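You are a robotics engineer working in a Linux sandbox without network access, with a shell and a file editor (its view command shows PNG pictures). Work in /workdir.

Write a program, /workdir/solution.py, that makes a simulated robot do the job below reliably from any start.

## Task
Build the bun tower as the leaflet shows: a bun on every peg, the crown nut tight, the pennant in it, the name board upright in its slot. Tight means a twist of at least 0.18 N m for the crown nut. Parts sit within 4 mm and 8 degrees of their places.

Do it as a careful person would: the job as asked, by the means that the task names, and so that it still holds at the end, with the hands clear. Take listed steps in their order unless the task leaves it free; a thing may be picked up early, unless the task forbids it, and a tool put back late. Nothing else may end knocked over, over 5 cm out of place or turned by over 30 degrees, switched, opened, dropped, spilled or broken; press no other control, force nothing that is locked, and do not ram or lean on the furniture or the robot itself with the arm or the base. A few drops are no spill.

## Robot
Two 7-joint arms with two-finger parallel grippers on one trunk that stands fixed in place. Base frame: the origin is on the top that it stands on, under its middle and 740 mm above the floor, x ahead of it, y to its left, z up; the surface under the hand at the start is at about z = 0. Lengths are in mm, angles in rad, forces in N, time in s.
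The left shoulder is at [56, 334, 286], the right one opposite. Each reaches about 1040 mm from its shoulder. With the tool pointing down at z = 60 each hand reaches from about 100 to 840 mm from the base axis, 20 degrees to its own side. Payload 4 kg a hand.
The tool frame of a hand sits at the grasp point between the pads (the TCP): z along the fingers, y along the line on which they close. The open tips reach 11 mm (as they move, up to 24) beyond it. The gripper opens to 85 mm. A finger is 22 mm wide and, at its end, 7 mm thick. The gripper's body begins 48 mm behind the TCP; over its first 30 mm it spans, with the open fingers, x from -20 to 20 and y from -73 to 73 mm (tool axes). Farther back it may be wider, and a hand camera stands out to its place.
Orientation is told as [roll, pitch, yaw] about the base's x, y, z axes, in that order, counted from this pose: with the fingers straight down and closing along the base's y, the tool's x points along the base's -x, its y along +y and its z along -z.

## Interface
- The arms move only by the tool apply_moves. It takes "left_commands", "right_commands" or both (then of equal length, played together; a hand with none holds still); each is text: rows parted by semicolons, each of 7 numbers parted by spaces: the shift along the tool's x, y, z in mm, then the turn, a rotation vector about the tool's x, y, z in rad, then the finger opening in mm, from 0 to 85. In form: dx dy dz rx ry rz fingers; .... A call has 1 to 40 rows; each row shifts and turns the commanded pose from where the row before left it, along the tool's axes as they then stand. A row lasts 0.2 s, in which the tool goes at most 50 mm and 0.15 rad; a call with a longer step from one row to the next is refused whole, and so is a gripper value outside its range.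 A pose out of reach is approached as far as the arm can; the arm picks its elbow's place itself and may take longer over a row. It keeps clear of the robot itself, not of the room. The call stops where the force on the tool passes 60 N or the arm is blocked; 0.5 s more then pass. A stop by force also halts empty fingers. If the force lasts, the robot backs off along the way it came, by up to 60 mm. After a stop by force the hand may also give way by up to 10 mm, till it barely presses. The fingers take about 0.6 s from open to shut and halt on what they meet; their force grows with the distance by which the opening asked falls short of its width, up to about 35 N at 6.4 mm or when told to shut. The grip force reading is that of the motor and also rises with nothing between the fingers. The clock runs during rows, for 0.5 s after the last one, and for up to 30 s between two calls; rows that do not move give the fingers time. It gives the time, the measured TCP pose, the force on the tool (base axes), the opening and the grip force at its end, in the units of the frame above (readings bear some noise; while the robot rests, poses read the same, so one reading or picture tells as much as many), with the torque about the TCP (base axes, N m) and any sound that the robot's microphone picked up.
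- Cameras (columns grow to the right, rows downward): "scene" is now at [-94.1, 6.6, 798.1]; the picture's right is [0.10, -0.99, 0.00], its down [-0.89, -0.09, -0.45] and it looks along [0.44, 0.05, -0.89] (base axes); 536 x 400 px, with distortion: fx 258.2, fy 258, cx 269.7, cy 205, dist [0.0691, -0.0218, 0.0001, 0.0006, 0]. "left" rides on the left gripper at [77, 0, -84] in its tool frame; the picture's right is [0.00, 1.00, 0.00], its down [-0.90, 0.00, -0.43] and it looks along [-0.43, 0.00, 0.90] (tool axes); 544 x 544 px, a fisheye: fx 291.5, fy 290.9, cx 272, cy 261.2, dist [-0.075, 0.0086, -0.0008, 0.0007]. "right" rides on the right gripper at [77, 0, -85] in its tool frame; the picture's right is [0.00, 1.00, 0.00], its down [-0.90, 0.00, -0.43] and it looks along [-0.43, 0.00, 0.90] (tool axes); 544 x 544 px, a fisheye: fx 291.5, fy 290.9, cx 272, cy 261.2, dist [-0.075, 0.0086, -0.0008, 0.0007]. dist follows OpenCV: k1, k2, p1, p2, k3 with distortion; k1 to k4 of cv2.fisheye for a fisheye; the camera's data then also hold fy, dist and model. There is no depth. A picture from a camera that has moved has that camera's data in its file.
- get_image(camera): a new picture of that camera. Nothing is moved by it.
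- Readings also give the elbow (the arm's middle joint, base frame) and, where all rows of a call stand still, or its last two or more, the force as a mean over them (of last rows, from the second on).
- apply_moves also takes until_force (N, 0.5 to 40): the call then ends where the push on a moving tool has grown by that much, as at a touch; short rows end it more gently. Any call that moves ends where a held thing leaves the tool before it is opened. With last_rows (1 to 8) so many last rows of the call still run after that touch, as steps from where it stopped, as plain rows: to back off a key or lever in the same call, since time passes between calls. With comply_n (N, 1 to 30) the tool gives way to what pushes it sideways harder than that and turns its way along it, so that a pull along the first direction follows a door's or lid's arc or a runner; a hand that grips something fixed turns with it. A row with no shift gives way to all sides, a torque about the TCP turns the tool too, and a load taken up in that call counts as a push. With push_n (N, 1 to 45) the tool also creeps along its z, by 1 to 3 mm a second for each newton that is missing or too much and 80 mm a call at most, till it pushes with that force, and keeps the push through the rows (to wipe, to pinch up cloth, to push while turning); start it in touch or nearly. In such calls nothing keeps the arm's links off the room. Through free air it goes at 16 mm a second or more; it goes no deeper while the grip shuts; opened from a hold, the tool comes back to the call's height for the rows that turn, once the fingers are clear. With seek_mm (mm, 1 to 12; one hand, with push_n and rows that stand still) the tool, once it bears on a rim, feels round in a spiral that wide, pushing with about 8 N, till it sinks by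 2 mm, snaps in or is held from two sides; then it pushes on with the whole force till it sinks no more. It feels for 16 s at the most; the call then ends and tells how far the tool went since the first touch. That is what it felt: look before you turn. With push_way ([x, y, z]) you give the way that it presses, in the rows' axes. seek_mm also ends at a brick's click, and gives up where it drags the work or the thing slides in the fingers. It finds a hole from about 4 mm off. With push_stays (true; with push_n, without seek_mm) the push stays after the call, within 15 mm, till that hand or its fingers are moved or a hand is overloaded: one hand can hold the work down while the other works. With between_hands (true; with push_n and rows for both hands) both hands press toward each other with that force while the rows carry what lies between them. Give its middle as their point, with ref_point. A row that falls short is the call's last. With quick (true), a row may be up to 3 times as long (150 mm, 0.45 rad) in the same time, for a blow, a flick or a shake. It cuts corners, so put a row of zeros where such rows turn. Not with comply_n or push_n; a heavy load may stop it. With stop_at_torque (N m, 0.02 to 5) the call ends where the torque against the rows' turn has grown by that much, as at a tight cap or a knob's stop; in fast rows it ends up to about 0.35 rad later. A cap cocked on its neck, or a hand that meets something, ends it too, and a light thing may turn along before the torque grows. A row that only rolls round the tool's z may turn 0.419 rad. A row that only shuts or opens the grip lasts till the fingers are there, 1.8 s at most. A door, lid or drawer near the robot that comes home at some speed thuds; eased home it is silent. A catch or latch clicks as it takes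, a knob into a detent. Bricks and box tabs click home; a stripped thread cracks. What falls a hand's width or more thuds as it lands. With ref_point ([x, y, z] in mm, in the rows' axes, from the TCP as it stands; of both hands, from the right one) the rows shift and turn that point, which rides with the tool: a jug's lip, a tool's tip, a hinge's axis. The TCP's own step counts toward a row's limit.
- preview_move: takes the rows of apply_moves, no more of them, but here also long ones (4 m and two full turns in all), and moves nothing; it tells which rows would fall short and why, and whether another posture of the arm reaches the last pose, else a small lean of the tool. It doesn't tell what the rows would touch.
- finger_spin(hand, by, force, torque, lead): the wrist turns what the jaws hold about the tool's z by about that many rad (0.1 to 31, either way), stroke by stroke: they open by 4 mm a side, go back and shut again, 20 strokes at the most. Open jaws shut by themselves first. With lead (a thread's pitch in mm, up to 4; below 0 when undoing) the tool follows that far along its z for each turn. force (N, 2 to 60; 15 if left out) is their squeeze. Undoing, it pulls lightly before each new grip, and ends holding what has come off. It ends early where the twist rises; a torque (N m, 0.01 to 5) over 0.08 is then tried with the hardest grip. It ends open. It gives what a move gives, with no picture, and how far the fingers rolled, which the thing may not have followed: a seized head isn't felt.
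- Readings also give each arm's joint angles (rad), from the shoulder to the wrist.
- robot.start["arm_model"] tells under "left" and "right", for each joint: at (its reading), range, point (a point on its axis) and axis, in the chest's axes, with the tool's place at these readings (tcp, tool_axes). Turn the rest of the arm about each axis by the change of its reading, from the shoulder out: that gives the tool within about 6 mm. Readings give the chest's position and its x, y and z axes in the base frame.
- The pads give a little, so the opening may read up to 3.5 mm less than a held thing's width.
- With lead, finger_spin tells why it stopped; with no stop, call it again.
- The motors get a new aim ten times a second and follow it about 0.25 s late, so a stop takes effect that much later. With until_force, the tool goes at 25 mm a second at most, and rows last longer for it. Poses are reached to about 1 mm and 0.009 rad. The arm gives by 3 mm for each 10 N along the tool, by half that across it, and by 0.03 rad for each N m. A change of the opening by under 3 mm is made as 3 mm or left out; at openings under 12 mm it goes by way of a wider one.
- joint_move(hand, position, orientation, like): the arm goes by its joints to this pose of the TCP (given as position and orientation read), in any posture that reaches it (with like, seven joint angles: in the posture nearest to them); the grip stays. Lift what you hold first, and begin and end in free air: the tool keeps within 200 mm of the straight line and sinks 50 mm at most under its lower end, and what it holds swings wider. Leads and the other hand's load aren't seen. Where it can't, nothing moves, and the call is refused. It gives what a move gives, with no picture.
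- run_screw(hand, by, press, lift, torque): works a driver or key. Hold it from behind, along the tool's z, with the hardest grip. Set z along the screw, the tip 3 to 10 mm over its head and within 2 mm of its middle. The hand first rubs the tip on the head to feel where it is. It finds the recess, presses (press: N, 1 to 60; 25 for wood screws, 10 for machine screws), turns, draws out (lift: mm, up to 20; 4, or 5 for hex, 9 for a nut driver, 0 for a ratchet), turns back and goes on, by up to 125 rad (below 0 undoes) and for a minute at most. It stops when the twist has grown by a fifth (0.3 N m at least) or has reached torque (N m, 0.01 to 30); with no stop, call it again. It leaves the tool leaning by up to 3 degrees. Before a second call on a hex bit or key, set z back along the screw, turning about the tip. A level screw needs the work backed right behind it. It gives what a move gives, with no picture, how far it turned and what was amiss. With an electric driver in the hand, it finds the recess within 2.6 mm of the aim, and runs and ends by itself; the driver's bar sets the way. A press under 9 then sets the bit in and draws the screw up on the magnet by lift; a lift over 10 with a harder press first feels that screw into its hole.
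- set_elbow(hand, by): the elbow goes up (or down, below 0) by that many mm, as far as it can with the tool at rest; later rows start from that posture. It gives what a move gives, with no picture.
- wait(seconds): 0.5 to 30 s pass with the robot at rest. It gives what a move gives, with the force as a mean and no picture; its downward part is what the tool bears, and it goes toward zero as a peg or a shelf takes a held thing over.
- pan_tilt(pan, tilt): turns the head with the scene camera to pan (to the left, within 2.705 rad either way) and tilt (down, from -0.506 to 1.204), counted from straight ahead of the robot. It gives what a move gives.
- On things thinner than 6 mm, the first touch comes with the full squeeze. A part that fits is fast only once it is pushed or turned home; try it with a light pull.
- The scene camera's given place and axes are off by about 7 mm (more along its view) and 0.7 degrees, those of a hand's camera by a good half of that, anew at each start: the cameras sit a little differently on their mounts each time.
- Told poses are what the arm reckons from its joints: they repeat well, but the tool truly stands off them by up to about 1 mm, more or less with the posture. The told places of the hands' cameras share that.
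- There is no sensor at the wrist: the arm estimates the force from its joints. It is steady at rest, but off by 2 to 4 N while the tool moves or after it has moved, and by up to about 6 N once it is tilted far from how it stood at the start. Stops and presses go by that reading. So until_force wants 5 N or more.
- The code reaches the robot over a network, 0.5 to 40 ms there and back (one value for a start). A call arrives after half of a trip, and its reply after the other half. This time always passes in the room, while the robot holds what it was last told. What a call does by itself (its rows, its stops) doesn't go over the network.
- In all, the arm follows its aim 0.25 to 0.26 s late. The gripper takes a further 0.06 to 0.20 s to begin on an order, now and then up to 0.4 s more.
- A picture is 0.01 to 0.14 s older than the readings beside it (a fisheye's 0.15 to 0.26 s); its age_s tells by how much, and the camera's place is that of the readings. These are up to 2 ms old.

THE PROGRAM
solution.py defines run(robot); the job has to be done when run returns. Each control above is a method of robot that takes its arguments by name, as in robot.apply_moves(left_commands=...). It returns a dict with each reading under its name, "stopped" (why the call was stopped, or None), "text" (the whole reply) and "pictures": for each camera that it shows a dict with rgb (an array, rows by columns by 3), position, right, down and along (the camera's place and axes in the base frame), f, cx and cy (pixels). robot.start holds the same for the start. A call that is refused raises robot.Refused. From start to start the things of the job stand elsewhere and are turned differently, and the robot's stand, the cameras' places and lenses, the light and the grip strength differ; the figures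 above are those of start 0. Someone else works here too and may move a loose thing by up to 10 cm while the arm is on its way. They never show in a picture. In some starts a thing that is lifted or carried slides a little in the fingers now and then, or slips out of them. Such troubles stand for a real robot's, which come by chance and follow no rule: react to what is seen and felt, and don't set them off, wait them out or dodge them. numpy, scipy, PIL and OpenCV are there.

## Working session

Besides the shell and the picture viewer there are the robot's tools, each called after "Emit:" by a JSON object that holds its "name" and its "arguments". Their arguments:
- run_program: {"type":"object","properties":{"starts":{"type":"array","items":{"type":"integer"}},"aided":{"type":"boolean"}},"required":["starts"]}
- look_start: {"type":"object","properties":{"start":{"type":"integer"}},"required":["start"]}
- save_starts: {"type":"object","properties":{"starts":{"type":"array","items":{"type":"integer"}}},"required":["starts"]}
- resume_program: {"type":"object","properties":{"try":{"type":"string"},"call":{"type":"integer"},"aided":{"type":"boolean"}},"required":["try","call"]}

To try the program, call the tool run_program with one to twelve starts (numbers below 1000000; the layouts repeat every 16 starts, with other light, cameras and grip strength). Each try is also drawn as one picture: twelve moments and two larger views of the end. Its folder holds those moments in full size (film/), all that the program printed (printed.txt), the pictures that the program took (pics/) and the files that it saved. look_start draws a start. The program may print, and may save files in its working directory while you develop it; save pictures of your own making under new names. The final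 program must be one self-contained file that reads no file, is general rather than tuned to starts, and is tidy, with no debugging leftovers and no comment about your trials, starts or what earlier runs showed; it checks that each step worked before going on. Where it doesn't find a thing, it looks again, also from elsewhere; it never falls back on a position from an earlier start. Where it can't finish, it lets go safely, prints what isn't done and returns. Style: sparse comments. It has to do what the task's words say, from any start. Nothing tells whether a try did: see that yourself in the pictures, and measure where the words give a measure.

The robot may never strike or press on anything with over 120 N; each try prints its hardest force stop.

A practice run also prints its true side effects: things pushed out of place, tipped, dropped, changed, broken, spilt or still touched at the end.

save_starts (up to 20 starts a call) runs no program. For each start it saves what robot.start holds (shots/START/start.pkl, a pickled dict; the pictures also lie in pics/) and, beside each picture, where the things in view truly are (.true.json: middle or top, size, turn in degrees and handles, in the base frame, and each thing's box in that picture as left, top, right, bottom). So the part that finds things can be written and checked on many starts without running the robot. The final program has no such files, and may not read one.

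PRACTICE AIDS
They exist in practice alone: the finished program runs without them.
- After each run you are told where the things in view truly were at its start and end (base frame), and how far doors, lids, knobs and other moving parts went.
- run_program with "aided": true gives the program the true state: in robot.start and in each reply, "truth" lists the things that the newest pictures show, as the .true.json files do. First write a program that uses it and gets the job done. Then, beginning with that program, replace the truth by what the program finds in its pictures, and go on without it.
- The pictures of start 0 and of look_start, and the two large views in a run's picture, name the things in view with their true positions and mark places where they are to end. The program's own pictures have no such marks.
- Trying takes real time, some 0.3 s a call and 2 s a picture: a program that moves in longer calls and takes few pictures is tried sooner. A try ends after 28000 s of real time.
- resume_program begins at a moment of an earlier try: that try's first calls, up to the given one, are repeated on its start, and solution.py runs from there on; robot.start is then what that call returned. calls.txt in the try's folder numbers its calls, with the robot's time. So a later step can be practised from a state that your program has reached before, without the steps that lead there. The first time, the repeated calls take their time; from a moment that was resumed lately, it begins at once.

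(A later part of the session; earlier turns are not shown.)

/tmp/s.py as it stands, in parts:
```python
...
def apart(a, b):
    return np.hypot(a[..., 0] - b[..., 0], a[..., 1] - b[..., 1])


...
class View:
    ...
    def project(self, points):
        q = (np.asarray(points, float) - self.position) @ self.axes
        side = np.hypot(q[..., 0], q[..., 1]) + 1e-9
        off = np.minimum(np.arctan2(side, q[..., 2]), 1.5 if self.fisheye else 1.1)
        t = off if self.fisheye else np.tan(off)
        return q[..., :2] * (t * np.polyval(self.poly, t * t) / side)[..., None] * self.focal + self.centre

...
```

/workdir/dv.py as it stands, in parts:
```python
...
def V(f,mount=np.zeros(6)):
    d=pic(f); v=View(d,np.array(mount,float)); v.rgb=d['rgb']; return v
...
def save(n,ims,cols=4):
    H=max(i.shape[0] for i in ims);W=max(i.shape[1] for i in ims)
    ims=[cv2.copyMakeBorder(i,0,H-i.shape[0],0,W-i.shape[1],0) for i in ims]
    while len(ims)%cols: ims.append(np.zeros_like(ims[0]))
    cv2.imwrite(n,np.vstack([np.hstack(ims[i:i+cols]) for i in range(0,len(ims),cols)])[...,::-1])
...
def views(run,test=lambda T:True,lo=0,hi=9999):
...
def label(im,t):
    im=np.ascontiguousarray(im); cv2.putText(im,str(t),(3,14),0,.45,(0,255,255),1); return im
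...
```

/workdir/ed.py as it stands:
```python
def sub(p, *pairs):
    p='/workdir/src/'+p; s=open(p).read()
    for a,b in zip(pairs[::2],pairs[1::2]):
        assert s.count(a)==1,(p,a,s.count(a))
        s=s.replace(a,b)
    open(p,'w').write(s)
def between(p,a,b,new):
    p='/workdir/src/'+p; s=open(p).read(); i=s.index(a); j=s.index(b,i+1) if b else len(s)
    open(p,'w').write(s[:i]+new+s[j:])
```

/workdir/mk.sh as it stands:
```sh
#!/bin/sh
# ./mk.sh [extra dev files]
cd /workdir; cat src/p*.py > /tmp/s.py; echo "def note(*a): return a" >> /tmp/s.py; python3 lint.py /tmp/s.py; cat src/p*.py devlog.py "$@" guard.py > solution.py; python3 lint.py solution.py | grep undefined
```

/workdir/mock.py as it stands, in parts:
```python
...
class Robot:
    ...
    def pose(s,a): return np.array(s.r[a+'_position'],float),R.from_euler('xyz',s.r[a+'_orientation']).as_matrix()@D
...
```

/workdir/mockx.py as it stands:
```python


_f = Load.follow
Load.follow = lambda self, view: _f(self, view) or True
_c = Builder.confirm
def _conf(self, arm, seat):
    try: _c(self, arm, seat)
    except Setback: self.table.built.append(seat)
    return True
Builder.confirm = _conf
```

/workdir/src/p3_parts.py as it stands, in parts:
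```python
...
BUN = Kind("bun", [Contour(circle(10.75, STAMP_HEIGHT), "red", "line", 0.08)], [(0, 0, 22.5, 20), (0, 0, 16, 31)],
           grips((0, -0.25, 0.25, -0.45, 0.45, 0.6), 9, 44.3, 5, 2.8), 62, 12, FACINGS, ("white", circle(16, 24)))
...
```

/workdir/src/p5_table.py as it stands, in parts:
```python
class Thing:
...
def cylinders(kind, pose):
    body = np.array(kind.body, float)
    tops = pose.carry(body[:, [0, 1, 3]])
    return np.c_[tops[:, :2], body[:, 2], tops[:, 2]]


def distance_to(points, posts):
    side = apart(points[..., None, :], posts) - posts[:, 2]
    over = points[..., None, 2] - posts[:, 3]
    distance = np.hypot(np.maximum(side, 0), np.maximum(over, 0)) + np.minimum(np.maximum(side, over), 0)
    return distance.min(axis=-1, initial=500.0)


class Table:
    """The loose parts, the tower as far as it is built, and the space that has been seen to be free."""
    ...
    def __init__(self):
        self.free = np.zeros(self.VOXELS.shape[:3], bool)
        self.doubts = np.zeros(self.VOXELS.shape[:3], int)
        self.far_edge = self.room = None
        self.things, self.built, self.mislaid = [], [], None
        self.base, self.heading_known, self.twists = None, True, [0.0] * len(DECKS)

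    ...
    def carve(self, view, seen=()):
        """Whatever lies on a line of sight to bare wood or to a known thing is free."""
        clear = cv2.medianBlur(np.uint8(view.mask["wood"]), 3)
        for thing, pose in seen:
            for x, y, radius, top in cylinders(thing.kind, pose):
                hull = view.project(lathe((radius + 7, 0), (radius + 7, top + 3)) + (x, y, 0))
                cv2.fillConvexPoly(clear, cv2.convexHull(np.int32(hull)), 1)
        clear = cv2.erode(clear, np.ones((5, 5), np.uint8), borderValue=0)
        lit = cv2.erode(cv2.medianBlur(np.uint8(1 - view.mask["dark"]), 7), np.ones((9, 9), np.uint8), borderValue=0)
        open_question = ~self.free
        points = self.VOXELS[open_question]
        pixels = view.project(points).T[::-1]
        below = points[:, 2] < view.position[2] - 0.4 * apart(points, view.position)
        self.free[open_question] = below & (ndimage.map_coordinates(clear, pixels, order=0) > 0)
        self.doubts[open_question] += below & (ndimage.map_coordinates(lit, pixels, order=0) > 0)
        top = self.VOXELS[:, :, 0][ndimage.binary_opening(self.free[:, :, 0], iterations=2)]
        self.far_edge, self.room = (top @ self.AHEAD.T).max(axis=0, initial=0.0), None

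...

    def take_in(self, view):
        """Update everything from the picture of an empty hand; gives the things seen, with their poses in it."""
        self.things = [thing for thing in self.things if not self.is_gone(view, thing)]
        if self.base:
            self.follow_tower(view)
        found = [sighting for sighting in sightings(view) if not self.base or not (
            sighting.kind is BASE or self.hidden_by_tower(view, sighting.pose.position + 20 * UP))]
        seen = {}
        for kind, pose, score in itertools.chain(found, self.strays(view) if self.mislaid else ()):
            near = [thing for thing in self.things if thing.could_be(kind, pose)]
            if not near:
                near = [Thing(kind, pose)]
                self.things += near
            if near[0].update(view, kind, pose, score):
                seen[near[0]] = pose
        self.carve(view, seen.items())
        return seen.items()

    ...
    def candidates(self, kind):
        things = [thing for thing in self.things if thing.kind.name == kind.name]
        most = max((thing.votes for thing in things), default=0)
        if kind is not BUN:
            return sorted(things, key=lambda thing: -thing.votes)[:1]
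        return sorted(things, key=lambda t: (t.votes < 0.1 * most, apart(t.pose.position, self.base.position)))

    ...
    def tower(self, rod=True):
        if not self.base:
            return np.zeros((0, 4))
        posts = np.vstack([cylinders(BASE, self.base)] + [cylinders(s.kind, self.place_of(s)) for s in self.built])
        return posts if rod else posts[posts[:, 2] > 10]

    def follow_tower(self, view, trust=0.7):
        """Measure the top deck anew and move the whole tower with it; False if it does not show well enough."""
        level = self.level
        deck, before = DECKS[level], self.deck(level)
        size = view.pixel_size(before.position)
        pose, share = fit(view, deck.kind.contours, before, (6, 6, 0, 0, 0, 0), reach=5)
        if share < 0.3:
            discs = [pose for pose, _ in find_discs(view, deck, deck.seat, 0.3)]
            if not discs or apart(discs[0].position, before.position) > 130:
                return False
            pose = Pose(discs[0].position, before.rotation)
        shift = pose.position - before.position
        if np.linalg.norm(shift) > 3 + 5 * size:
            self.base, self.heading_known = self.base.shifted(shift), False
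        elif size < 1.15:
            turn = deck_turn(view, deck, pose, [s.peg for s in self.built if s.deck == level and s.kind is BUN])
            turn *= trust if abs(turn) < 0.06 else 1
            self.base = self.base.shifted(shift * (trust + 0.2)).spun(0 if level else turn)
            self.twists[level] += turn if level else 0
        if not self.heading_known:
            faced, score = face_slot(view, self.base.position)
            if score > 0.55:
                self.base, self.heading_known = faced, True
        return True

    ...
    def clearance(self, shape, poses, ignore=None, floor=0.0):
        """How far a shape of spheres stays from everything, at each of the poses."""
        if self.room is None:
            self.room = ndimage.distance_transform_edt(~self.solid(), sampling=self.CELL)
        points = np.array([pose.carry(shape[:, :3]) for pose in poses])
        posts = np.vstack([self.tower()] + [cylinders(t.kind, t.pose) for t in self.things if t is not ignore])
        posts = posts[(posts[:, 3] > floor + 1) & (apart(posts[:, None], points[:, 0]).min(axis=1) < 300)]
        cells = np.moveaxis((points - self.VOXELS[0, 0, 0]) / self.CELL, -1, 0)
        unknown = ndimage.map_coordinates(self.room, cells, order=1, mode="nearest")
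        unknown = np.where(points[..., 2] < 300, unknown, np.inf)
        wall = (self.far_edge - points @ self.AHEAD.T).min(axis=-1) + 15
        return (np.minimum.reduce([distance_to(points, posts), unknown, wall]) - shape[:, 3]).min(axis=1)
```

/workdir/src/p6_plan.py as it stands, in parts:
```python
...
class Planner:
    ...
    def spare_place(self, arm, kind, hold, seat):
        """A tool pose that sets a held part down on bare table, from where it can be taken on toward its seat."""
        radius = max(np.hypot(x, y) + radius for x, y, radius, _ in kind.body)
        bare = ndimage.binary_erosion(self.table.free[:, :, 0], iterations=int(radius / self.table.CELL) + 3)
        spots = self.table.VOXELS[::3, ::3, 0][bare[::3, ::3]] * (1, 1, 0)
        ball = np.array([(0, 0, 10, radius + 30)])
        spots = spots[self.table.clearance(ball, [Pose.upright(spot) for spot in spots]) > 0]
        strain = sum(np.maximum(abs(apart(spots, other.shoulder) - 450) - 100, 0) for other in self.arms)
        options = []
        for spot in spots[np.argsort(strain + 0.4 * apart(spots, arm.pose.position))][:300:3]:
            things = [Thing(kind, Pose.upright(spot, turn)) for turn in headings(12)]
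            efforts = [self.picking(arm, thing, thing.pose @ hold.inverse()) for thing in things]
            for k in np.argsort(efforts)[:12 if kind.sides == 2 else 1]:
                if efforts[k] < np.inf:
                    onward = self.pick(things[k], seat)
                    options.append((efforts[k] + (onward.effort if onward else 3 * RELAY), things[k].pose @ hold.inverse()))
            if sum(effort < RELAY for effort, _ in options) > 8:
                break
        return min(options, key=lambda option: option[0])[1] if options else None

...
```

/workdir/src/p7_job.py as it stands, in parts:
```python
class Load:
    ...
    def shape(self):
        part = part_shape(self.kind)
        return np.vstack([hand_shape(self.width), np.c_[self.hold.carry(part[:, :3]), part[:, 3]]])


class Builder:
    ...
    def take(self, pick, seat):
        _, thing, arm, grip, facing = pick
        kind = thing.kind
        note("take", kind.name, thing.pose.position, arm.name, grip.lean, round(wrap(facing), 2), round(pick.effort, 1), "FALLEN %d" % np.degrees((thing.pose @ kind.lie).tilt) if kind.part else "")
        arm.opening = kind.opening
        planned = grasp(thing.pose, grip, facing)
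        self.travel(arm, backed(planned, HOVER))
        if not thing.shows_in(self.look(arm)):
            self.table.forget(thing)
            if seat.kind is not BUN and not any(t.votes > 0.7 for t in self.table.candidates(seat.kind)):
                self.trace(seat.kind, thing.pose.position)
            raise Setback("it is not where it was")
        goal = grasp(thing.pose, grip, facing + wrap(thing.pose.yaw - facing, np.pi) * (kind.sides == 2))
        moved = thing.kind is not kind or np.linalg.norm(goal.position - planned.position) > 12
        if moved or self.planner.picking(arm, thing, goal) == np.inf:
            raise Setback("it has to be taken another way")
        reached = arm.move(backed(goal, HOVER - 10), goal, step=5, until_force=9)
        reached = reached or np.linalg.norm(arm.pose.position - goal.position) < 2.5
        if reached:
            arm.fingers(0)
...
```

View /tmp/m.png

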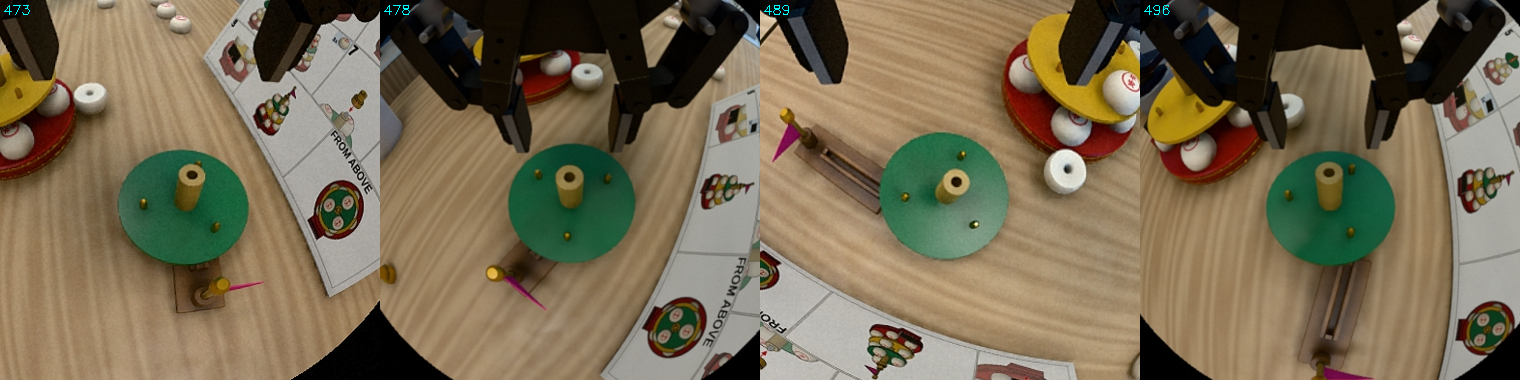

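```bash
cd /workdir && python3 - <<'E'
from ed import *
sub('p5_table.py','''        self.far_edge = self.room = None
''','''        self.bare = np.zeros(self.VOXELS.shape[:2], bool)
        self.far_edge = self.room = None
''','''        clear = cv2.medianBlur(np.uint8(view.mask["wood"]), 3)
        for thing''','''        wood = cv2.medianBlur(np.uint8(view.mask["wood"]), 3)
        clear = wood.copy()
        for thing''','''        open_question = ~self.free
        points = self.VOXELS[open_question]
        pixels = view.project(points).T[::-1]
        below = points[:, 2] < view.position[2] - 0.4 * apart(points, view.position)
        self.free[open_question] = below & (ndimage.map_coordinates(clear, pixels, order=0) > 0)
        self.doubts[open_question] += below & (ndimage.map_coordinates(lit, pixels, order=0) > 0)
''','''
        def seen_against(points, *masks):
            pixels = np.moveaxis(view.project(points), -1, 0)[::-1]
            below = points[..., 2] < view.position[2] - 0.4 * apart(points, view.position)
            return [below & (ndimage.map_coordinates(mask, pixels, order=0) > 0) for mask in masks]

        open_question = ~self.free
        self.free[open_question], in_sight = seen_against(self.VOXELS[open_question], clear, lit)
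        self.doubts[open_question] += in_sight
        bare, in_sight = seen_against(self.VOXELS[:, :, 0], wood, lit)
        self.bare = bare | self.bare & ~in_sight
''')
sub('p6_plan.py','ndimage.binary_erosion(self.table.free[:, :, 0], iterations','ndimage.binary_erosion(self.table.bare, iterations')
sub('p7_job.py','''            if seat.kind is not BUN and not any(t.votes > 0.7 for t in self.table.candidates(seat.kind)):
''','''            if seat.kind is not BUN and not any(t.votes > 0.7 for t in self.table.candidates(seat.kind)):
                self.planner.failures.append((arm, planned))
''')
E
cat > t34.py <<'E'
from dv import *
ims=[]
for run in ('024_start17','024_start26','024_start37','024_start41'):
    T=Table(); vs=list(views(run,lambda T:T.position[2]>90,hi=345))
    for i,v in enumerate(vs):
        T.carve(v)
        if i in (22,len(vs)-6):
            im=np.uint8(np.dstack([T.free[:,:,0],T.bare,ndimage.binary_erosion(T.bare,iterations=6)])*255)[::-1,::-1]
            ims.append(cv2.resize(im,None,fx=2,fy=2,interpolation=0))
save('/tmp/m.png',ims,2)
E
python3 t34.py
```

```text
bash:  3786 Killed                     python3 t34.py
```

View /tmp/m.png

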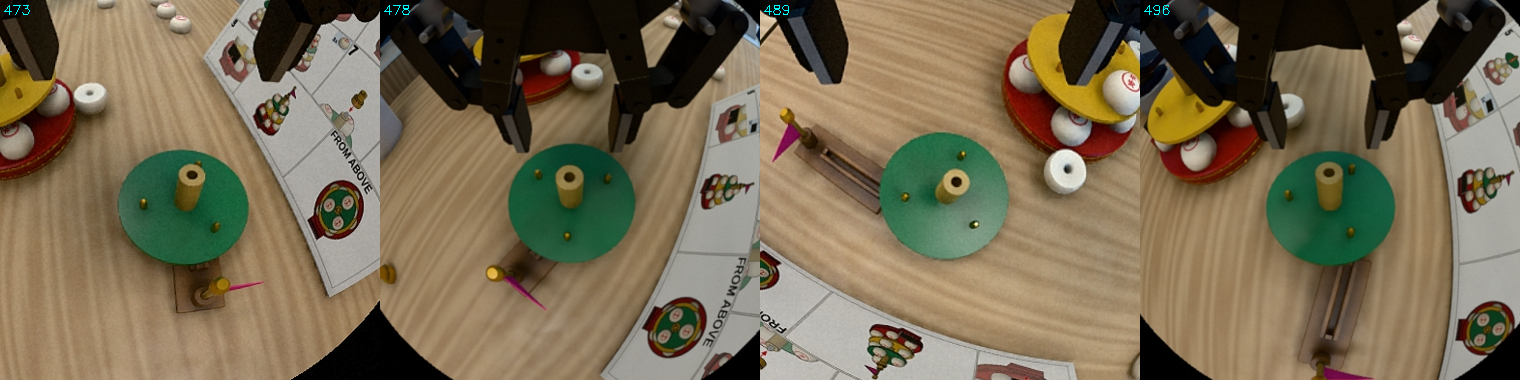

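```bash
cd /workdir && cat > t34.py <<'E'
from dv import *
import gc
ims=[]
def snap(T):
    im=np.uint8(np.dstack([T.free[:,:,0],T.bare,ndimage.binary_erosion(T.bare,iterations=6)])*255)[::-1,::-1]
    ims.append(cv2.resize(im,None,fx=2,fy=2,interpolation=0))
for run in ('024_start17','024_start26','024_start37','024_start41'):
    T=Table()
    for i,v in enumerate(views(run,lambda T:T.position[2]>90,hi=335)):
        T.carve(v); gc.collect()
        if i==22: snap(T)
    snap(T)
save('/tmp/m.png',ims,2)
E
python3 t34.py
```

```text
(no output)
```

View /tmp/m.png

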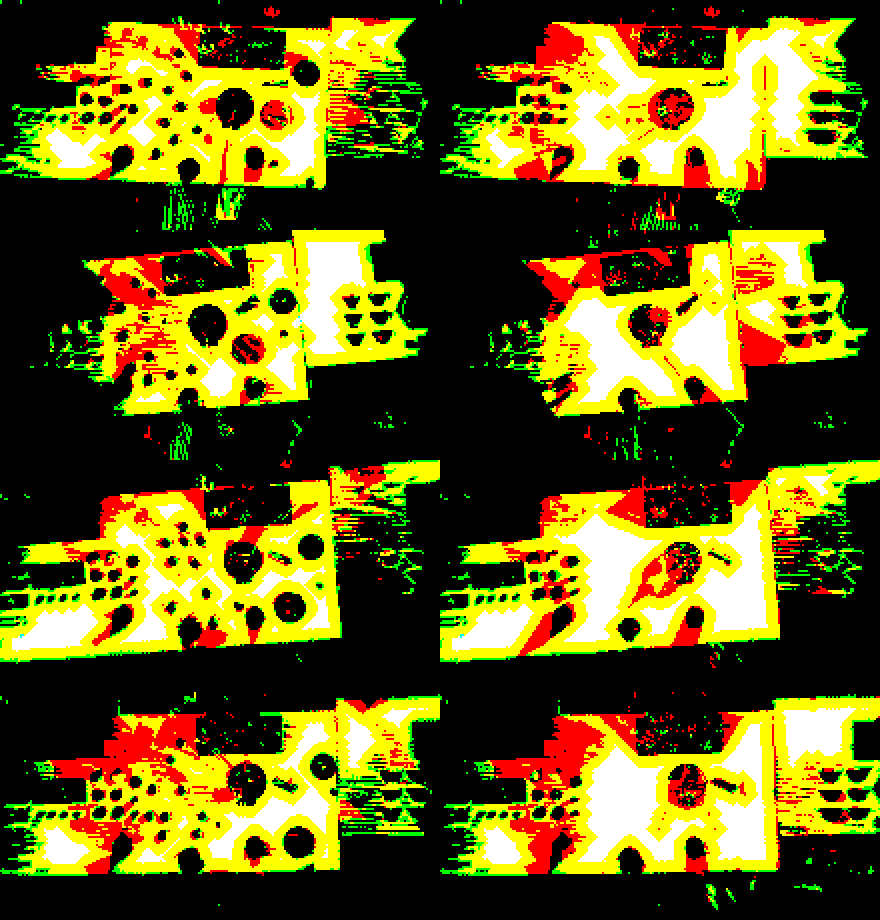

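```bash
cd /workdir && python3 - <<'E'
from ed import *
sub('p5_table.py','np.zeros(self.VOXELS.shape[:2], bool)','np.zeros(self.VOXELS.shape[:2])',
'self.bare = bare | self.bare & ~in_sight','self.bare += 0.35 * (bare | in_sight) * (bare - self.bare)',
'''    def take_in(self, view):''','''    def spots(self, radius):
        """Places on the table with room for a disc, and by how much each was not seen to be bare of late."""
        room, lately = (ndimage.distance_transform_edt(mask, self.CELL)[::3, ::3]
                        for mask in (self.free[:, :, 0], self.bare > 0.55))
        places = self.VOXELS[::3, ::3, 0] * (1, 1, 0)
        usable = np.minimum(room, distance_to(places, self.posts())) > radius
        return places[usable], np.maximum(radius - lately[usable], 0)

    def take_in(self, view):''',
'''    def follow_tower(self''','''    def posts(self, ignore=None):
        return np.vstack([self.tower()] + [cylinders(t.kind, t.pose) for t in self.things if t is not ignore])

    def follow_tower(self''',
'''        posts = np.vstack([self.tower()] + [cylinders(t.kind, t.pose) for t in self.things if t is not ignore])
        posts = posts[''','''        posts = self.posts(ignore)
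        posts = posts[''')
between('p6_plan.py','''        radius = max(np.hypot(x, y) + radius for''','''            things = [Thing(kind''','''        spots, doubt = self.table.spots(max(np.hypot(x, y) + radius for x, y, radius, _ in kind.body) + 30)
        strain = sum(np.maximum(abs(apart(spots, other.shoulder) - 450) - 100, 0) for other in self.arms)
        options = []
        for spot in spots[np.argsort(strain + 0.4 * apart(spots, arm.pose.position) + 15 * doubt)][:300:3]:
''')
E
grep -h ^mem runs/024_*/log.txt runs/025_*/log.txt | xargs; ./mk.sh mockx.py; time python3 mock.py 024_start37 260 | tail -3; python3 sm.py /tmp/mock | sed 's/ [HC]([^)]*)//g' | cut -c1-900; grep ^down /tmp/mock/log.txt;  ./mk.sh
```

```text
mem 312 cpu 62 mem 314 cpu 50 mem 311 cpu 486 mem 313 cpu 52 mem 308 cpu 67 mem 309 cpu 53
unused globals []
long lines [] lines 1582
The bun tower is built.
mock  | bun:r -4 c0.35 | bun:l-0.25 -4 | bun:l0.45 -4 | bun:l -4 c0.43 | bun:r -4 | wid:r0.45 t-1.8 -3 | bun:l -4 q5 | bun:l -4 c0.36 | bun:r-0.25 -4 | bun:r -4 c0.39 | sma:r t4.7 -3 | bun:l-0.25 -4 q10 | bun:l -4 c0.46 | bun:r -4 c0.44 | cro:r -4 sp200 sp199 | pen:r -4 | nam:r0.2 DOWN | nam:l0.1 -4 c0.00 c0.00 c0.00 c0.00 <## The bun tower is built.>
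down [450. -50.   0.] 
unused globals []
long lines [] lines 1582
real	1m19.701s
user	1m28.811s
sys	0m1.518s
```

Emit:
{"name": "run_program", "arguments": {"starts": [53,33,47,32,43,46]}}

```text
start 53: the program ran to its end; ended at 990 s after 389 calls; force stops 5, the hardest at 158 N; side effects: none; picture: runs/026_start53/film.png
truly, at the start (base frame, mm): bun tower base middle [335.0, -268.0, 92.0], turned -85.0 degrees; wide tower tier middle [108.0, -504.0, 26.0], turned -83.0 degrees; small tower tier middle [410.0, -611.0, 26.0], turned 176.0 degrees; model bun middle [123.0, -251.0, 16.0], turned -18.0 degrees; model bun middle [108.0, 84.0, 16.0], turned 81.0 degrees; model bun middle [328.0, -31.0, 16.0], turned -1.0 degrees; model bun middle [31.0, -121.0, 16.0], turned 126.0 degrees; model bun middle [251.0, -422.0, 16.0], turned 101.0 degrees; model bun middle [338.0, 79.0, 16.0], turned -57.0 degrees; model bun middle [509.0, 27.0, 16.0], turned -61.0 degrees; model bun middle [431.0, 113.0, 16.0], turned -58.0 degrees; model bun middle [301.0, -124.0, 16.0], turned 139.0 degrees; model bun middle [181.0, -86.0, 16.0], turned 37.0 degrees; model bun middle [435.0, 21.0, 16.0], turned 29.0 degrees; model bun middle [439.0, -62.0, 16.0], turned 174.0 degrees; pennant middle [354.0, -508.0, 43.0], turned -26.0 degrees
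truly, at the end (base frame, mm): bun tower base middle [335.0, -267.0, 92.0], turned -85.0 degrees; wide tower tier middle [346.0, -266.0, 96.0], turned 5.0 degrees; small tower tier middle [346.0, -266.0, 148.0], turned -85.0 degrees; model bun middle [291.0, -233.0, 40.0], turned 91.0 degrees; model bun middle [329.0, -301.0, 144.0], turned 70.0 degrees; model bun middle [371.0, -325.0, 40.0], turned -104.0 degrees; model bun middle [385.0, -300.0, 92.0], turned 27.0 degrees; model bun middle [360.0, -204.0, 40.0], turned 136.0 degrees; model bun middle [386.0, -262.0, 144.0], turned -96.0 degrees; model bun middle [313.0, -306.0, 92.0], turned 6.0 degrees; model bun middle [323.0, -233.0, 144.0], turned -84.0 degrees; model bun middle [409.0, -261.0, 40.0], turned 158.0 degrees; model bun middle [379.0, -227.0, 92.0], turned -24.0 degrees; model bun middle [308.0, -233.0, 92.0], turned -13.0 degrees; model bun middle [297.0, -308.0, 40.0], turned 134.0 degrees; pennant middle [346.0, -288.0, 224.0], turned -88.0 degrees
bun: the left arm stopped on its way
bun: the left arm stopped on its way
bun: the left arm stopped on its way
bun: the left arm stopped on its way
bun: the left arm stopped on its way
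bun: the left arm stopped on its way
bun: the left arm stopped on its way
bun: the left arm stopped on its way
bun: the left arm stopped on its way
bun: the fingers did not close on it
bun: the left arm stopped on its way
bun: the fingers did not close on it
bun: the left arm stopped on its way
bun: the left arm stopped on its way
name board: the right arm stopped on its way
name board: the right arm stopped on its way
name board: the right arm stopped on its way
name board: the right arm stopped on its way
name board: the right arm stopped on its way
name board: the right arm stopped on its way
name board: the right arm stopped on its way
name board: the right arm stopped on its way
name board: the right arm stopped on its way
name board: the right arm stopped on its way
name board: the right arm stopped on its way
name board: the right arm stopped on its way
name board: the right arm stopped on its way
name board: the right arm stopped on its way
name board: the right arm stopped on its way
name board: the right arm stopped on its way
name board: the right arm stopped on its way
name board: the right arm stopped on its way
name board: the right arm stopped on its way
name board: the right arm stopped on its way
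name board: the right arm stopped on its way
name board: the right arm stopped on its way
name board: the right arm stopped on its way
Not done: the name board could not be seated. Not on the tower: 1 x name board

start 33: the program ran to its end; ended at 1063 s after 370 calls; force stops 0; side effects: none; picture: runs/026_start33/film.png
truly, at the start (base frame, mm): bun tower base middle [303.0, -227.0, 92.0], turned -101.0 degrees; wide tower tier middle [265.0, -438.0, 26.0], turned -96.0 degrees; small tower tier middle [477.0, -587.0, 26.0], turned 9.0 degrees; model bun middle [197.0, -40.0, 16.0], turned 100.0 degrees; model bun middle [393.0, 101.0, 16.0], turned 59.0 degrees; model bun middle [128.0, -146.0, 16.0], turned 100.0 degrees; model bun middle [73.0, 160.0, 16.0], turned 138.0 degrees; model bun middle [311.0, 37.0, 16.0], turned 112.0 degrees; model bun middle [464.0, 5.0, 16.0], turned 113.0 degrees; model bun middle [575.0, 49.0, 16.0], turned -71.0 degrees; model bun middle [144.0, 71.0, 16.0], turned -20.0 degrees; model bun middle [454.0, -77.0, 16.0], turned -25.0 degrees; model bun middle [431.0, 202.0, 16.0], turned 60.0 degrees; model bun middle [229.0, 116.0, 16.0], turned -44.0 degrees; model bun middle [299.0, 278.0, 16.0], turned -90.0 degrees; pennant middle [445.0, -479.0, 43.0], turned 3.0 degrees
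truly, at the end (base frame, mm): bun tower base middle [303.0, -227.0, 92.0], turned -101.0 degrees; wide tower tier middle [314.0, -230.0, 96.0], turned -10.0 degrees; small tower tier middle [314.0, -229.0, 148.0], turned 20.0 degrees; model bun middle [270.0, -183.0, 40.0], turned -16.0 degrees; model bun middle [356.0, -201.0, 92.0], turned 126.0 degrees; model bun middle [377.0, -243.0, 40.0], turned 135.0 degrees; model bun middle [301.0, -192.0, 144.0], turned 158.0 degrees; model bun middle [256.0, -256.0, 40.0], turned 40.0 degrees; model bun middle [321.0, -293.0, 40.0], turned 102.0 degrees; model bun middle [343.0, -272.0, 92.0], turned 97.0 degrees; model bun middle [285.0, -188.0, 92.0], turned -16.0 degrees; model bun middle [345.0, -174.0, 40.0], turned -36.0 degrees; model bun middle [353.0, -237.0, 144.0], turned 97.0 degrees; model bun middle [272.0, -259.0, 92.0], turned -101.0 degrees; model bun middle [289.0, -260.0, 144.0], turned -99.0 degrees; pennant middle [308.0, -251.0, 223.0], turned -102.0 degrees
The bun tower is built.

start 47: the program ran to its end; ended at 1047 s after 376 calls; force stops 0; side effects: none; picture: runs/026_start47/film.png
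truly, at the start (base frame, mm): bun tower base middle [273.0, -572.0, 92.0], turned -90.0 degrees; wide tower tier middle [43.0, -778.0, 26.0], turned 4.0 degrees; small tower tier middle [291.0, -926.0, 26.0], turned -16.0 degrees; model bun middle [36.0, -579.0, 16.0], turned -157.0 degrees; model bun middle [5.0, -156.0, 16.0], turned -37.0 degrees; model bun middle [443.0, -318.0, 16.0], turned 77.0 degrees; model bun middle [456.0, -200.0, 16.0], turned 7.0 degrees; model bun middle [164.0, -404.0, 16.0], turned -24.0 degrees; model bun middle [307.0, -389.0, 16.0], turned 89.0 degrees; model bun middle [205.0, -264.0, 16.0], turned -50.0 degrees; model bun middle [170.0, -177.0, 16.0], turned -118.0 degrees; model bun middle [236.0, -83.0, 16.0], turned 86.0 degrees; model bun middle [341.0, -122.0, 16.0], turned -54.0 degrees; model bun middle [4.0, -498.0, 16.0], turned 139.0 degrees; model bun middle [315.0, -310.0, 16.0], turned -148.0 degrees; pennant middle [290.0, -807.0, 43.0], turned 16.0 degrees
truly, at the end (base frame, mm): bun tower base middle [273.0, -572.0, 92.0], turned -90.0 degrees; wide tower tier middle [283.0, -572.0, 96.0], turned 0.0 degrees; small tower tier middle [283.0, -572.0, 148.0], turned 32.0 degrees; model bun middle [303.0, -633.0, 40.0], turned 114.0 degrees; model bun middle [265.0, -607.0, 144.0], turned 9.0 degrees; model bun middle [231.0, -610.0, 40.0], turned -28.0 degrees; model bun middle [319.0, -608.0, 92.0], turned -54.0 degrees; model bun middle [347.0, -572.0, 40.0], turned 50.0 degrees; model bun middle [302.0, -511.0, 40.0], turned 140.0 degrees; model bun middle [247.0, -536.0, 92.0], turned 129.0 degrees; model bun middle [247.0, -608.0, 92.0], turned 77.0 degrees; model bun middle [262.0, -537.0, 144.0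], turned -4.0 degrees; model bun middle [323.0, -570.0, 144.0], turned -111.0 degrees; model bun middle [319.0, -537.0, 92.0], turned -70.0 degrees; model bun middle [232.0, -534.0, 40.0], turned 33.0 degrees; pennant middle [284.0, -594.0, 223.0], turned -89.0 degrees
bun: the fingers did not close on it
bun: the right arm stopped on its way
bun: it fell from the fingers
The bun tower is built.

start 32: the program ran to its end; ended at 838 s after 306 calls; force stops 0; side effects: none; picture: runs/026_start32/film.png
truly, at the start (base frame, mm): bun tower base middle [384.0, -12.0, 92.0], turned -85.0 degrees; wide tower tier middle [315.0, -244.0, 26.0], turned -62.0 degrees; small tower tier middle [580.0, -403.0, 26.0], turned 44.0 degrees; model bun middle [341.0, 328.0, 16.0], turned -162.0 degrees; model bun middle [217.0, 109.0, 16.0], turned -27.0 degrees; model bun middle [265.0, 371.0, 16.0], turned -176.0 degrees; model bun middle [337.0, 140.0, 16.0], turned 77.0 degrees; model bun middle [195.0, 417.0, 16.0], turned 80.0 degrees; model bun middle [455.0, 193.0, 16.0], turned -79.0 degrees; model bun middle [339.0, 252.0, 16.0], turned -21.0 degrees; model bun middle [219.0, 287.0, 16.0], turned -28.0 degrees; model bun middle [216.0, -65.0, 16.0], turned 177.0 degrees; model bun middle [433.0, 272.0, 16.0], turned -22.0 degrees; model bun middle [570.0, 419.0, 16.0], turned 172.0 degrees; model bun middle [536.0, 237.0, 16.0], turned -3.0 degrees; pennant middle [494.0, -254.0, 43.0], turned 4.0 degrees
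truly, at the end (base frame, mm): bun tower base middle [384.0, -12.0, 92.0], turned -85.0 degrees; wide tower tier middle [395.0, -11.0, 96.0], turned 96.0 degrees; small tower tier middle [394.0, -12.0, 148.0], turned -83.0 degrees; model bun middle [363.0, -52.0, 92.0], turned 115.0 degrees; model bun middle [346.0, -54.0, 40.0], turned -65.0 degrees; model bun middle [434.0, -7.0, 144.0], turned 85.0 degrees; model bun middle [458.0, -6.0, 40.0], turned 81.0 degrees; model bun middle [378.0, -49.0, 144.0], turned -19.0 degrees; model bun middle [339.0, 21.0, 40.0], turned -119.0 degrees; model bun middle [419.0, -70.0, 40.0], turned -60.0 degrees; model bun middle [435.0, -43.0, 92.0], turned -23.0 degrees; model bun middle [409.0, 51.0, 40.0], turned 137.0 degrees; model bun middle [355.0, 20.0, 92.0], turned -75.0 degrees; model bun middle [370.0, 20.0, 144.0], turned 90.0 degrees; model bun middle [427.0, 29.0, 92.0], turned -11.0 degrees; pennant middle [396.0, -34.0, 223.0], turned -86.0 degrees
bun: the fingers did not close on it
The bun tower is built.

start 43: the program ran to its end; ended at 1012 s after 344 calls; force stops 0; side effects: none; picture: runs/026_start43/film.png
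truly, at the start (base frame, mm): bun tower base middle [365.0, -80.0, 92.0], turned -96.0 degrees; wide tower tier middle [304.0, -276.0, 26.0], turned -91.0 degrees; small tower tier middle [336.0, -474.0, 26.0], turned -14.0 degrees; model bun middle [468.0, 224.0, 16.0], turned 100.0 degrees; model bun middle [400.0, 314.0, 16.0], turned -49.0 degrees; model bun middle [557.0, 400.0, 16.0], turned -89.0 degrees; model bun middle [210.0, 345.0, 16.0], turned -178.0 degrees; model bun middle [379.0, 88.0, 16.0], turned -30.0 degrees; model bun middle [282.0, 224.0, 16.0], turned -109.0 degrees; model bun middle [316.0, 298.0, 16.0], turned -143.0 degrees; model bun middle [539.0, 229.0, 16.0], turned -5.0 degrees; model bun middle [218.0, 147.0, 16.0], turned -95.0 degrees; model bun middle [243.0, 74.0, 16.0], turned -114.0 degrees; model bun middle [167.0, -4.0, 16.0], turned 129.0 degrees; model bun middle [336.0, 430.0, 16.0], turned -2.0 degrees; pennant middle [447.0, -329.0, 43.0], turned 0.0 degrees
truly, at the end (base frame, mm): bun tower base middle [365.0, -79.0, 92.0], turned -96.0 degrees; wide tower tier middle [376.0, -81.0, 96.0], turned -96.0 degrees; small tower tier middle [375.0, -80.0, 148.0], turned 23.0 degrees; model bun middle [415.0, -48.0, 92.0], turned 6.0 degrees; model bun middle [408.0, -121.0, 92.0], turned -99.0 degrees; model bun middle [352.0, -112.0, 144.0], turned 148.0 degrees; model bun middle [414.0, -85.0, 144.0], turned 26.0 degrees; model bun middle [440.0, -88.0, 40.0], turned -102.0 degrees; model bun middle [389.0, -143.0, 40.0], turned -115.0 degrees; model bun middle [336.0, -114.0, 92.0], turned 103.0 degrees; model bun middle [343.0, -41.0, 92.0], turned -24.0 degrees; model bun middle [321.0, -112.0, 40.0], turned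 169.0 degrees; model bun middle [402.0, -22.0, 40.0], turned -120.0 degrees; model bun middle [327.0, -38.0, 40.0], turned -28.0 degrees; model bun middle [360.0, -44.0, 144.0], turned 21.0 degrees; pennant middle [371.0, -103.0, 223.0], turned -100.0 degrees
The bun tower is built.

start 46: the program ran to its end; ended at 855 s after 309 calls; force stops 0; side effects: none; picture: runs/026_start46/film.png
truly, at the start (base frame, mm): bun tower base middle [409.0, -69.0, 92.0], turned -93.0 degrees; wide tower tier middle [315.0, -270.0, 26.0], turned -87.0 degrees; small tower tier middle [463.0, -420.0, 26.0], turned 93.0 degrees; model bun middle [282.0, 80.0, 16.0], turned -120.0 degrees; model bun middle [37.0, 153.0, 16.0], turned -67.0 degrees; model bun middle [188.0, -138.0, 16.0], turned -51.0 degrees; model bun middle [363.0, 285.0, 16.0], turned -11.0 degrees; model bun middle [156.0, 166.0, 16.0], turned -57.0 degrees; model bun middle [453.0, 164.0, 16.0], turned -65.0 degrees; model bun middle [234.0, 214.0, 16.0], turned -178.0 degrees; model bun middle [209.0, 343.0, 16.0], turned 139.0 degrees; model bun middle [351.0, 178.0, 16.0], turned 146.0 degrees; model bun middle [610.0, 261.0, 16.0], turned 141.0 degrees; model bun middle [527.0, 282.0, 16.0], turned -126.0 degrees; model bun middle [513.0, 367.0, 16.0], turned 43.0 degrees; pennant middle [464.0, -314.0, 43.0], turned -6.0 degrees
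truly, at the end (base frame, mm): bun tower base middle [409.0, -69.0, 92.0], turned -93.0 degrees; wide tower tier middle [420.0, -69.0, 96.0], turned 178.0 degrees; small tower tier middle [420.0, -69.0, 148.0], turned 150.0 degrees; model bun middle [483.0, -73.0, 40.0], turned 147.0 degrees; model bun middle [460.0, -68.0, 144.0], turned -157.0 degrees; model bun middle [370.0, -30.0, 40.0], turned -159.0 degrees; model bun middle [386.0, -32.0, 92.0], turned -15.0 degrees; model bun middle [436.0, -131.0, 40.0], turned -180.0 degrees; model bun middle [399.0, -103.0, 144.0], turned -121.0 degrees; model bun middle [366.0, -104.0, 40.0], turned 99.0 degrees; model bun middle [382.0, -103.0, 92.0], turned 170.0 degrees; model bun middle [400.0, -33.0, 144.0], turned -32.0 degrees; pennant middle [417.0, -92.0, 223.0], turned -95.0 degrees; name board middle [315.0, -64.0, 30.0], turned 87.0 degrees; crown nut middle [419.0, -69.0, 190.0], turned 50.0 degrees; blue fan dish middle [246.0, -799.0, 13.0], turned -87.0 degrees
The bun tower is built.
```

```bash
cd /workdir; cp -r runs/026_start* keep/; python3 sm.py runs/026_start{33,47,32,43,46}; grep -n "out of reach\|blocked\|limit\|^take\|^elbow" runs/026_start53/log.txt | sed 's/hand out of reach, approached as far as the arm can//; s/ F \[[^]]*\]//; s/(the readings are from after the stop); the commanded pose is now the measured one//; s/stops so far: [0-9]*, the hardest at [0-9]* N//' | cut -c1-230 | sed -n 1,36p
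```

```text
026_start33  | bun:l 7 . | bun:l . | bun:l . | bun:l T? . C(-2.6,-1.2|0.93) | bun:l 7 7 S . | wid:r0.45 t3.7 . | bun:l . | bun:r . | bun:l . | bun:r0.25 . | sma:r t-8.7 . | bun:l . | bun:r-0.25 . | bun:r . | cro:r0.65 DOWN | cro:l H(-0.4,0.1,0.2|29,19,0|0.7) . sp206 sp205 sp201 sp200 | pen:r . | nam:r DOWN | nam:l0.1 12 12 . <## The bun tower is built.>
026_start47  | bun:r-0.25 <the fingers did not close > | bun:r0.6 8 . | bun:r0.25 14 14 S . C(0.0,0.0|0.0) c0.45 | bun:r0.25 8 2 . | bun:r . | bun:r-0.25 . | wid:r0.45 t0.4 . | bun:r0.45 . | bun:r0.45 . q-2 | bun:r0.25 . | bun:r 6 . | sma:r t7.1 59 12 8 5 . | bun:r . | bun:r . | bun:r0.25 <the right arm stopped on i> <it fell from the fingers> | bun:r . | cro:r H(-0.1,-0.1,-3.1|0,-0,0|0.79) . sp206 sp204 sp201 sp201 | pen:r . . | nam:r0.1 . <## The bun tower is built.>
026_start32  | bun:l . | bun:l . | bun:l . | bun:l . | bun:l <the fingers did not close > | bun:l . | wid:r0.45 t-0.7 62 . | bun:l . | bun:l . | bun:l . | bun:r-0.25 . | sma:r0.25 t3.7 . | bun:r-0.25 . | bun:l-0.25 . | bun:l0.45 . | cro:l . sp206 sp203 sp202 | pen:r . | nam:l0.2 . <## The bun tower is built.>
026_start43  | bun:l . | bun:l . | bun:l . | bun:r . | bun:r . | wid:r0.45 t1.6 . | bun:l . | bun:l . | bun:l0.25 . | bun:l . | sma:r t6.4 . | bun:r0.25 . | bun:l0.25 . | bun:l-0.25 . | cro:l0.5 DOWN | cro:l . sp205 sp205 sp201 sp201 | pen:r . | nam:l0.2 . <## The bun tower is built.>
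026_start46  | bun:l . | bun:l . | bun:l . | bun:l T? . C(-2.9,-1.5|0.98) | bun:r 8 8 S . | wid:r0.45 t-0.8 112 71 . | bun:r . | bun:l . | bun:l . | bun:l0.25 8 8 S . | sma:r t2.0 . | bun:r-0.25 . | bun:l-0.25 . | bun:r0.25 H(-0.0,-0.6,4.5|117,111,-0|0.62) 5 5 S 4 4 | cro:r . sp207 sp202 sp202 | pen:r H(1.0,-1.8,-0.0|-29,-6,19|0.59) . . | nam:r0.2 . C(-2.3,-0.0|0.94) <## The bun tower is built.>
33:take bun [ 300.3 -124.1    0. ] left 0 -1.05 1.4 
55:take bun [ 251.9 -422.6    0. ] left -0.25 -1.57 1.8 
74:take bun [ 122.9 -251.5    0. ] left 0.45 0.79 2.6 
93:take bun [439.3 -61.3   0. ] left 0 -1.05 1.4 
112:take bun [327.8 -30.5   0. ] right 0 0.79 1.0 
113:  238 l [ -7.  845.7 350. ] err [ 671.8 -511.3    8.9] [  -35  -117 -1428] g 62.7 q 0.2 1.7 0.8  stops so far: 1 | stopped in row 30 (left hand): the arm was blocked; the commanded pose is now the measured one
115:take bun [327.8 -30.5   0. ] right 0 0.79 1.0 
116:  239 l [ -7.  845.7 350. ] err [ 662.4 -461.1    6.7] [    6   -69 -1380] g 62.7 q 0.2 1.7 0.9   | stopped in row 5 (left hand): the force on the tool passed its limit at 158 N 
118:take bun [327.8 -30.5   0. ] right 0 0.79 1.0 
119:  241 l [ -7.  845.7 350. ] err [ 655.3 -464.     6.8] [   14    36 -1446] g 62.7 q 0.3 1.8 0.9   | stopped in row 6 (left hand): the force on the tool passed its limit at 66 N 
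121:take bun [327.8 -30.5   0. ] right 0 0.79 1.0 
122:  243 l [ -7.  845.7 350. ] err [ 657.8 -467.     7.1] [  -11   -40 -1447] g 62.7 q 0.4 1.8 1.0   | stopped in row 6 (left hand): the arm was blocked (hand on something outside); the commanded pose is now the measured one
124:take bun [327.8 -30.5   0. ] right 0 0.79 1.0 
125:  245 l [ -7.  845.7 350. ] err [ 658.6 -468.5    8.2] [   20   -32 -1483] g 62.7 q 0.5 1.8 1.0   | stopped in row 6 (left hand): the arm was blocked (hand on something outside); the commanded pose is now the measured one
127:take bun [327.8 -30.5   0. ] right 0 0.79 1.0 
128:  246 l [ -7.  845.7 350. ] err [ 657.8 -456.1    4. ] [   30   -17 -1480] g 62.7 q 0.5 1.8 1.0   | stopped in row 5 (left hand): the force on the tool passed its limit at 62 N 
130:take bun [327.8 -30.5   0. ] right 0 0.79 1.0 
131:  248 l [ -7.  845.7 350. ] err [ 657.9 -452.7    5.9] [   70     7 -1493] g 62.7 q 0.6 1.7 1.1   | stopped in row 5 (left hand): the arm was blocked (hand on something outside); the commanded pose is now the measured one
133:take bun [327.8 -30.5   0. ] right 0 0.79 1.0 
134:  250 l [ -7.  845.7 350. ] err [ 661.  -459.8    3.8] [   60   -51 -1489] g 62.7 q 0.7 1.7 1.1   | stopped in row 6 (left hand): the arm was blocked (hand on something outside); the commanded pose is now the measured one
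136:take bun [327.8 -30.5   0. ] right 0 0.79 1.0 
137:  251 l [ -7.  845.7 350. ] err [ 661.7 -460.6    2. ] [   72   -59 -1497] g 62.7 q 0.7 1.7 1.1   | stopped in row 5 (left hand): the force on the tool passed its limit at 66 N 
139:take bun [327.8 -30.5   0. ] right 0 0.79 1.0 
159:take wide tier [ 108.3 -504.7    0. ] right 0.45 -0.93 1.3 
179:take bun [181.2 -86.1   0. ] left 0 -1.31 1.1 
189:take bun [178.8 -82.9   0. ] left 0 -0.79 1.2 
212:take bun [435.3  20.9   0. ] left 0 -0.52 1.3 
233:take bun [509.6  26.7   0. ] right -0.25 0.52 1.7 
234:  401 l [ -7.  845.7 350. ] err [ 635.8 -434.3   -6.7] [   32   -86 -1171] g 62.5 q 0.6 1.6 0.9   | stopped in row 28 (left hand): the arm was blocked (hand on something outside); the commanded pose is now the measured one
236:take bun [509.6  26.7   0. ] right -0.25 0.52 1.7 
258:take bun [  31.5 -121.1    0. ] right 0.45 0.79 2.8 
279:take small tier [ 411.6 -611.1    0. ] right 0 -0.59 0.9 
300:take bun [338.2  79.7   0. ] left -0.25 0.0 1.4 
310:take bun [339.2  69.5   0. ] left -0.25 0.52 1.4 
333:take bun [431.3 113.4   0. ] left 0 -0.52 0.6 
353:take bun [108.1  83.9   0. ] right 0 1.31 1.0 
```

```bash
cd /workdir && grep -A14 "^take name" runs/026_start53/log.txt | sed 's/hand out of reach, approached as far as the arm can//; s/ F \[[^]]*\]//; s/(the readings are from after the stop); the commanded pose is now the measured one//; s/stops so far: [0-9]*, the hardest at [0-9]* N//' | cut -c1-250 | sed -n 7,20p; grep -B5 "did not close" runs/026_start53/log.txt | sed 's/stops so far: [0-9]*, the hardest at [0-9]* N//' | cut -c1-170; cat > t35.py <<'E'
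from dv import *
import gc,sys
ims=[]
for run in ('026_start53','026_start47','024_start41','026_start33','026_start43','024_start26'):
    T=Table(); T.carve(V(f'keep/{run}/pics/000_scene.png'))
    for i,v in enumerate(views(run,lambda T:T.position[2]>90,hi=335)):
        T.carve(v); gc.collect()
        if i==14: e0=T.far_edge
    P=T.VOXELS[:,:,0]
    ins=lambda e:(e-P@T.AHEAD.T).min(-1)>0
    im=np.uint8(np.dstack([T.free[:,:,0],0.5*ins(e0),ins(T.far_edge)])*255)[::-1,::-1]
    ims.append(label(cv2.resize(im,None,fx=2,fy=2,interpolation=0),run))
save('/tmp/m.png',ims,3)
E
python3 t35.py
```

```text
  926 r [ 367.8 -438.9  108.8] err [0.  0.1 0.2] [ 0 -5  0] g 70.0 q -2.1 1.1 0.6  
down [450. -50.   0.] 
elbow [-3.026, -0.579, -2.384, 1.984, -0.443, 0.969, 0.442] None
  934 r [448.5 -47.5  75.7] err [ 0.3 -0.1 -1.2] [ 0  6 -5] g 70.0 q -2.7 0.8 1.6  
  938 r [448.5 -47.5  36.7] err [0.3 0.6 4.2] [ 1  4 -4] g 70.0 q -2.7 0.8 1.6   | stopped in row 12 (right hand): TOUCH
  939 r [448.8 -46.9  40.9] err [0.1 0.  0. ] [0 0 0] g 84.7 q -2.7 0.8 1.6  
  941 r [442.4 -35.1 109.6] err [-0.3 -0.1 -0.4] [0 0 0] g 84.7 q -2.6 0.9 1.6  
  look r [ 4.9  0.7  5.  -0.2 -4.9  4. ] nam(450.2,-48.5) 1
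take name board [450.2 -48.5   0. ] left 0.1 -1.05 3.0 
elbow [-2.36, -0.658, -3.051, 1.625, 0.168, 0.909, 1.278] None
  948 r [ 148.4 -842.4  350. ] err [345.8 267.2   0.7] [ -19   82 1070] g 84.7 q -1.6 1.9 1.8  right : row 22 (row 22: joint 1 at its end (1 is at the shoulder); short by 20.0 mm and 0.052 rad) | 
## name board: the right arm stopped on its way
take name board [450.2 -48.5   0. ] left 0.1 -1.05 3.0 
elbow [-3.06, -0.843, -1.553, 1.073, -0.831, 1.881, 1.808] None
  339 l [181.2 -85.7  25.7] err [  6.  -19.9  24.4] [-109  -20   14] F [-0.9  2.3  1.8] g 62.7 q 0.2 0.5 0.3  
  341 l [ 186.7 -104.1   48.3] err [ 0.5 -1.9  2.4] [-109  -20   14] F [-0.9  1.6  1.9] g 0.0 q 0.2 0.5 0.3  
  342 l [ 186.5 -105.1   49.4] err [-0.  -0.4  0.4] [-105  -18   13] F [0.2 2.  0.9] g 62.0 q 0.2 0.5 0.3  
  343 l [185.2 -98.2 119.4] err [-1.   7.7 -0.6] [-114  -18   15] F [-0.4  0.5  0.5] g 62.0 q 0.2 0.5 0.3  
  look l [-0.9  1.2 -4.  -4.8 -1.1 -3.9]  8
## bun: the fingers did not close on it
--
  513 l [333.9  79.6  26.6] err [ 7.9 -8.3 12.3] [-64   5  52] F [-0.2  1.6  1.7] g 62.5 q 0.3 0.1 -1.0  
  514 l [341.4  72.   38.8] err [ 0.8 -0.8  1.6] [-62   5  54] F [-0.9  3.   3.9] g 40.7 q 0.3 0.1 -1.0  
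  516 l [341.7  71.5  40.1] err [ 0.2 -0.2  0.5] [-61   5  53] F [-0.2  2.  -0.9] g 62.5 q 0.3 0.1 -1.0  
  517 l [324.8  74.5 108.4] err [ 0.2  3.2 -1. ] [-65   9  51] F [-0.5  3.9 -0.7] g 62.5 q 0.3 0.3 -1.0  
  look l [-1.   1.1 -4.  -4.9 -0.9 -3.7]  4
## bun: the fingers did not close on it
```

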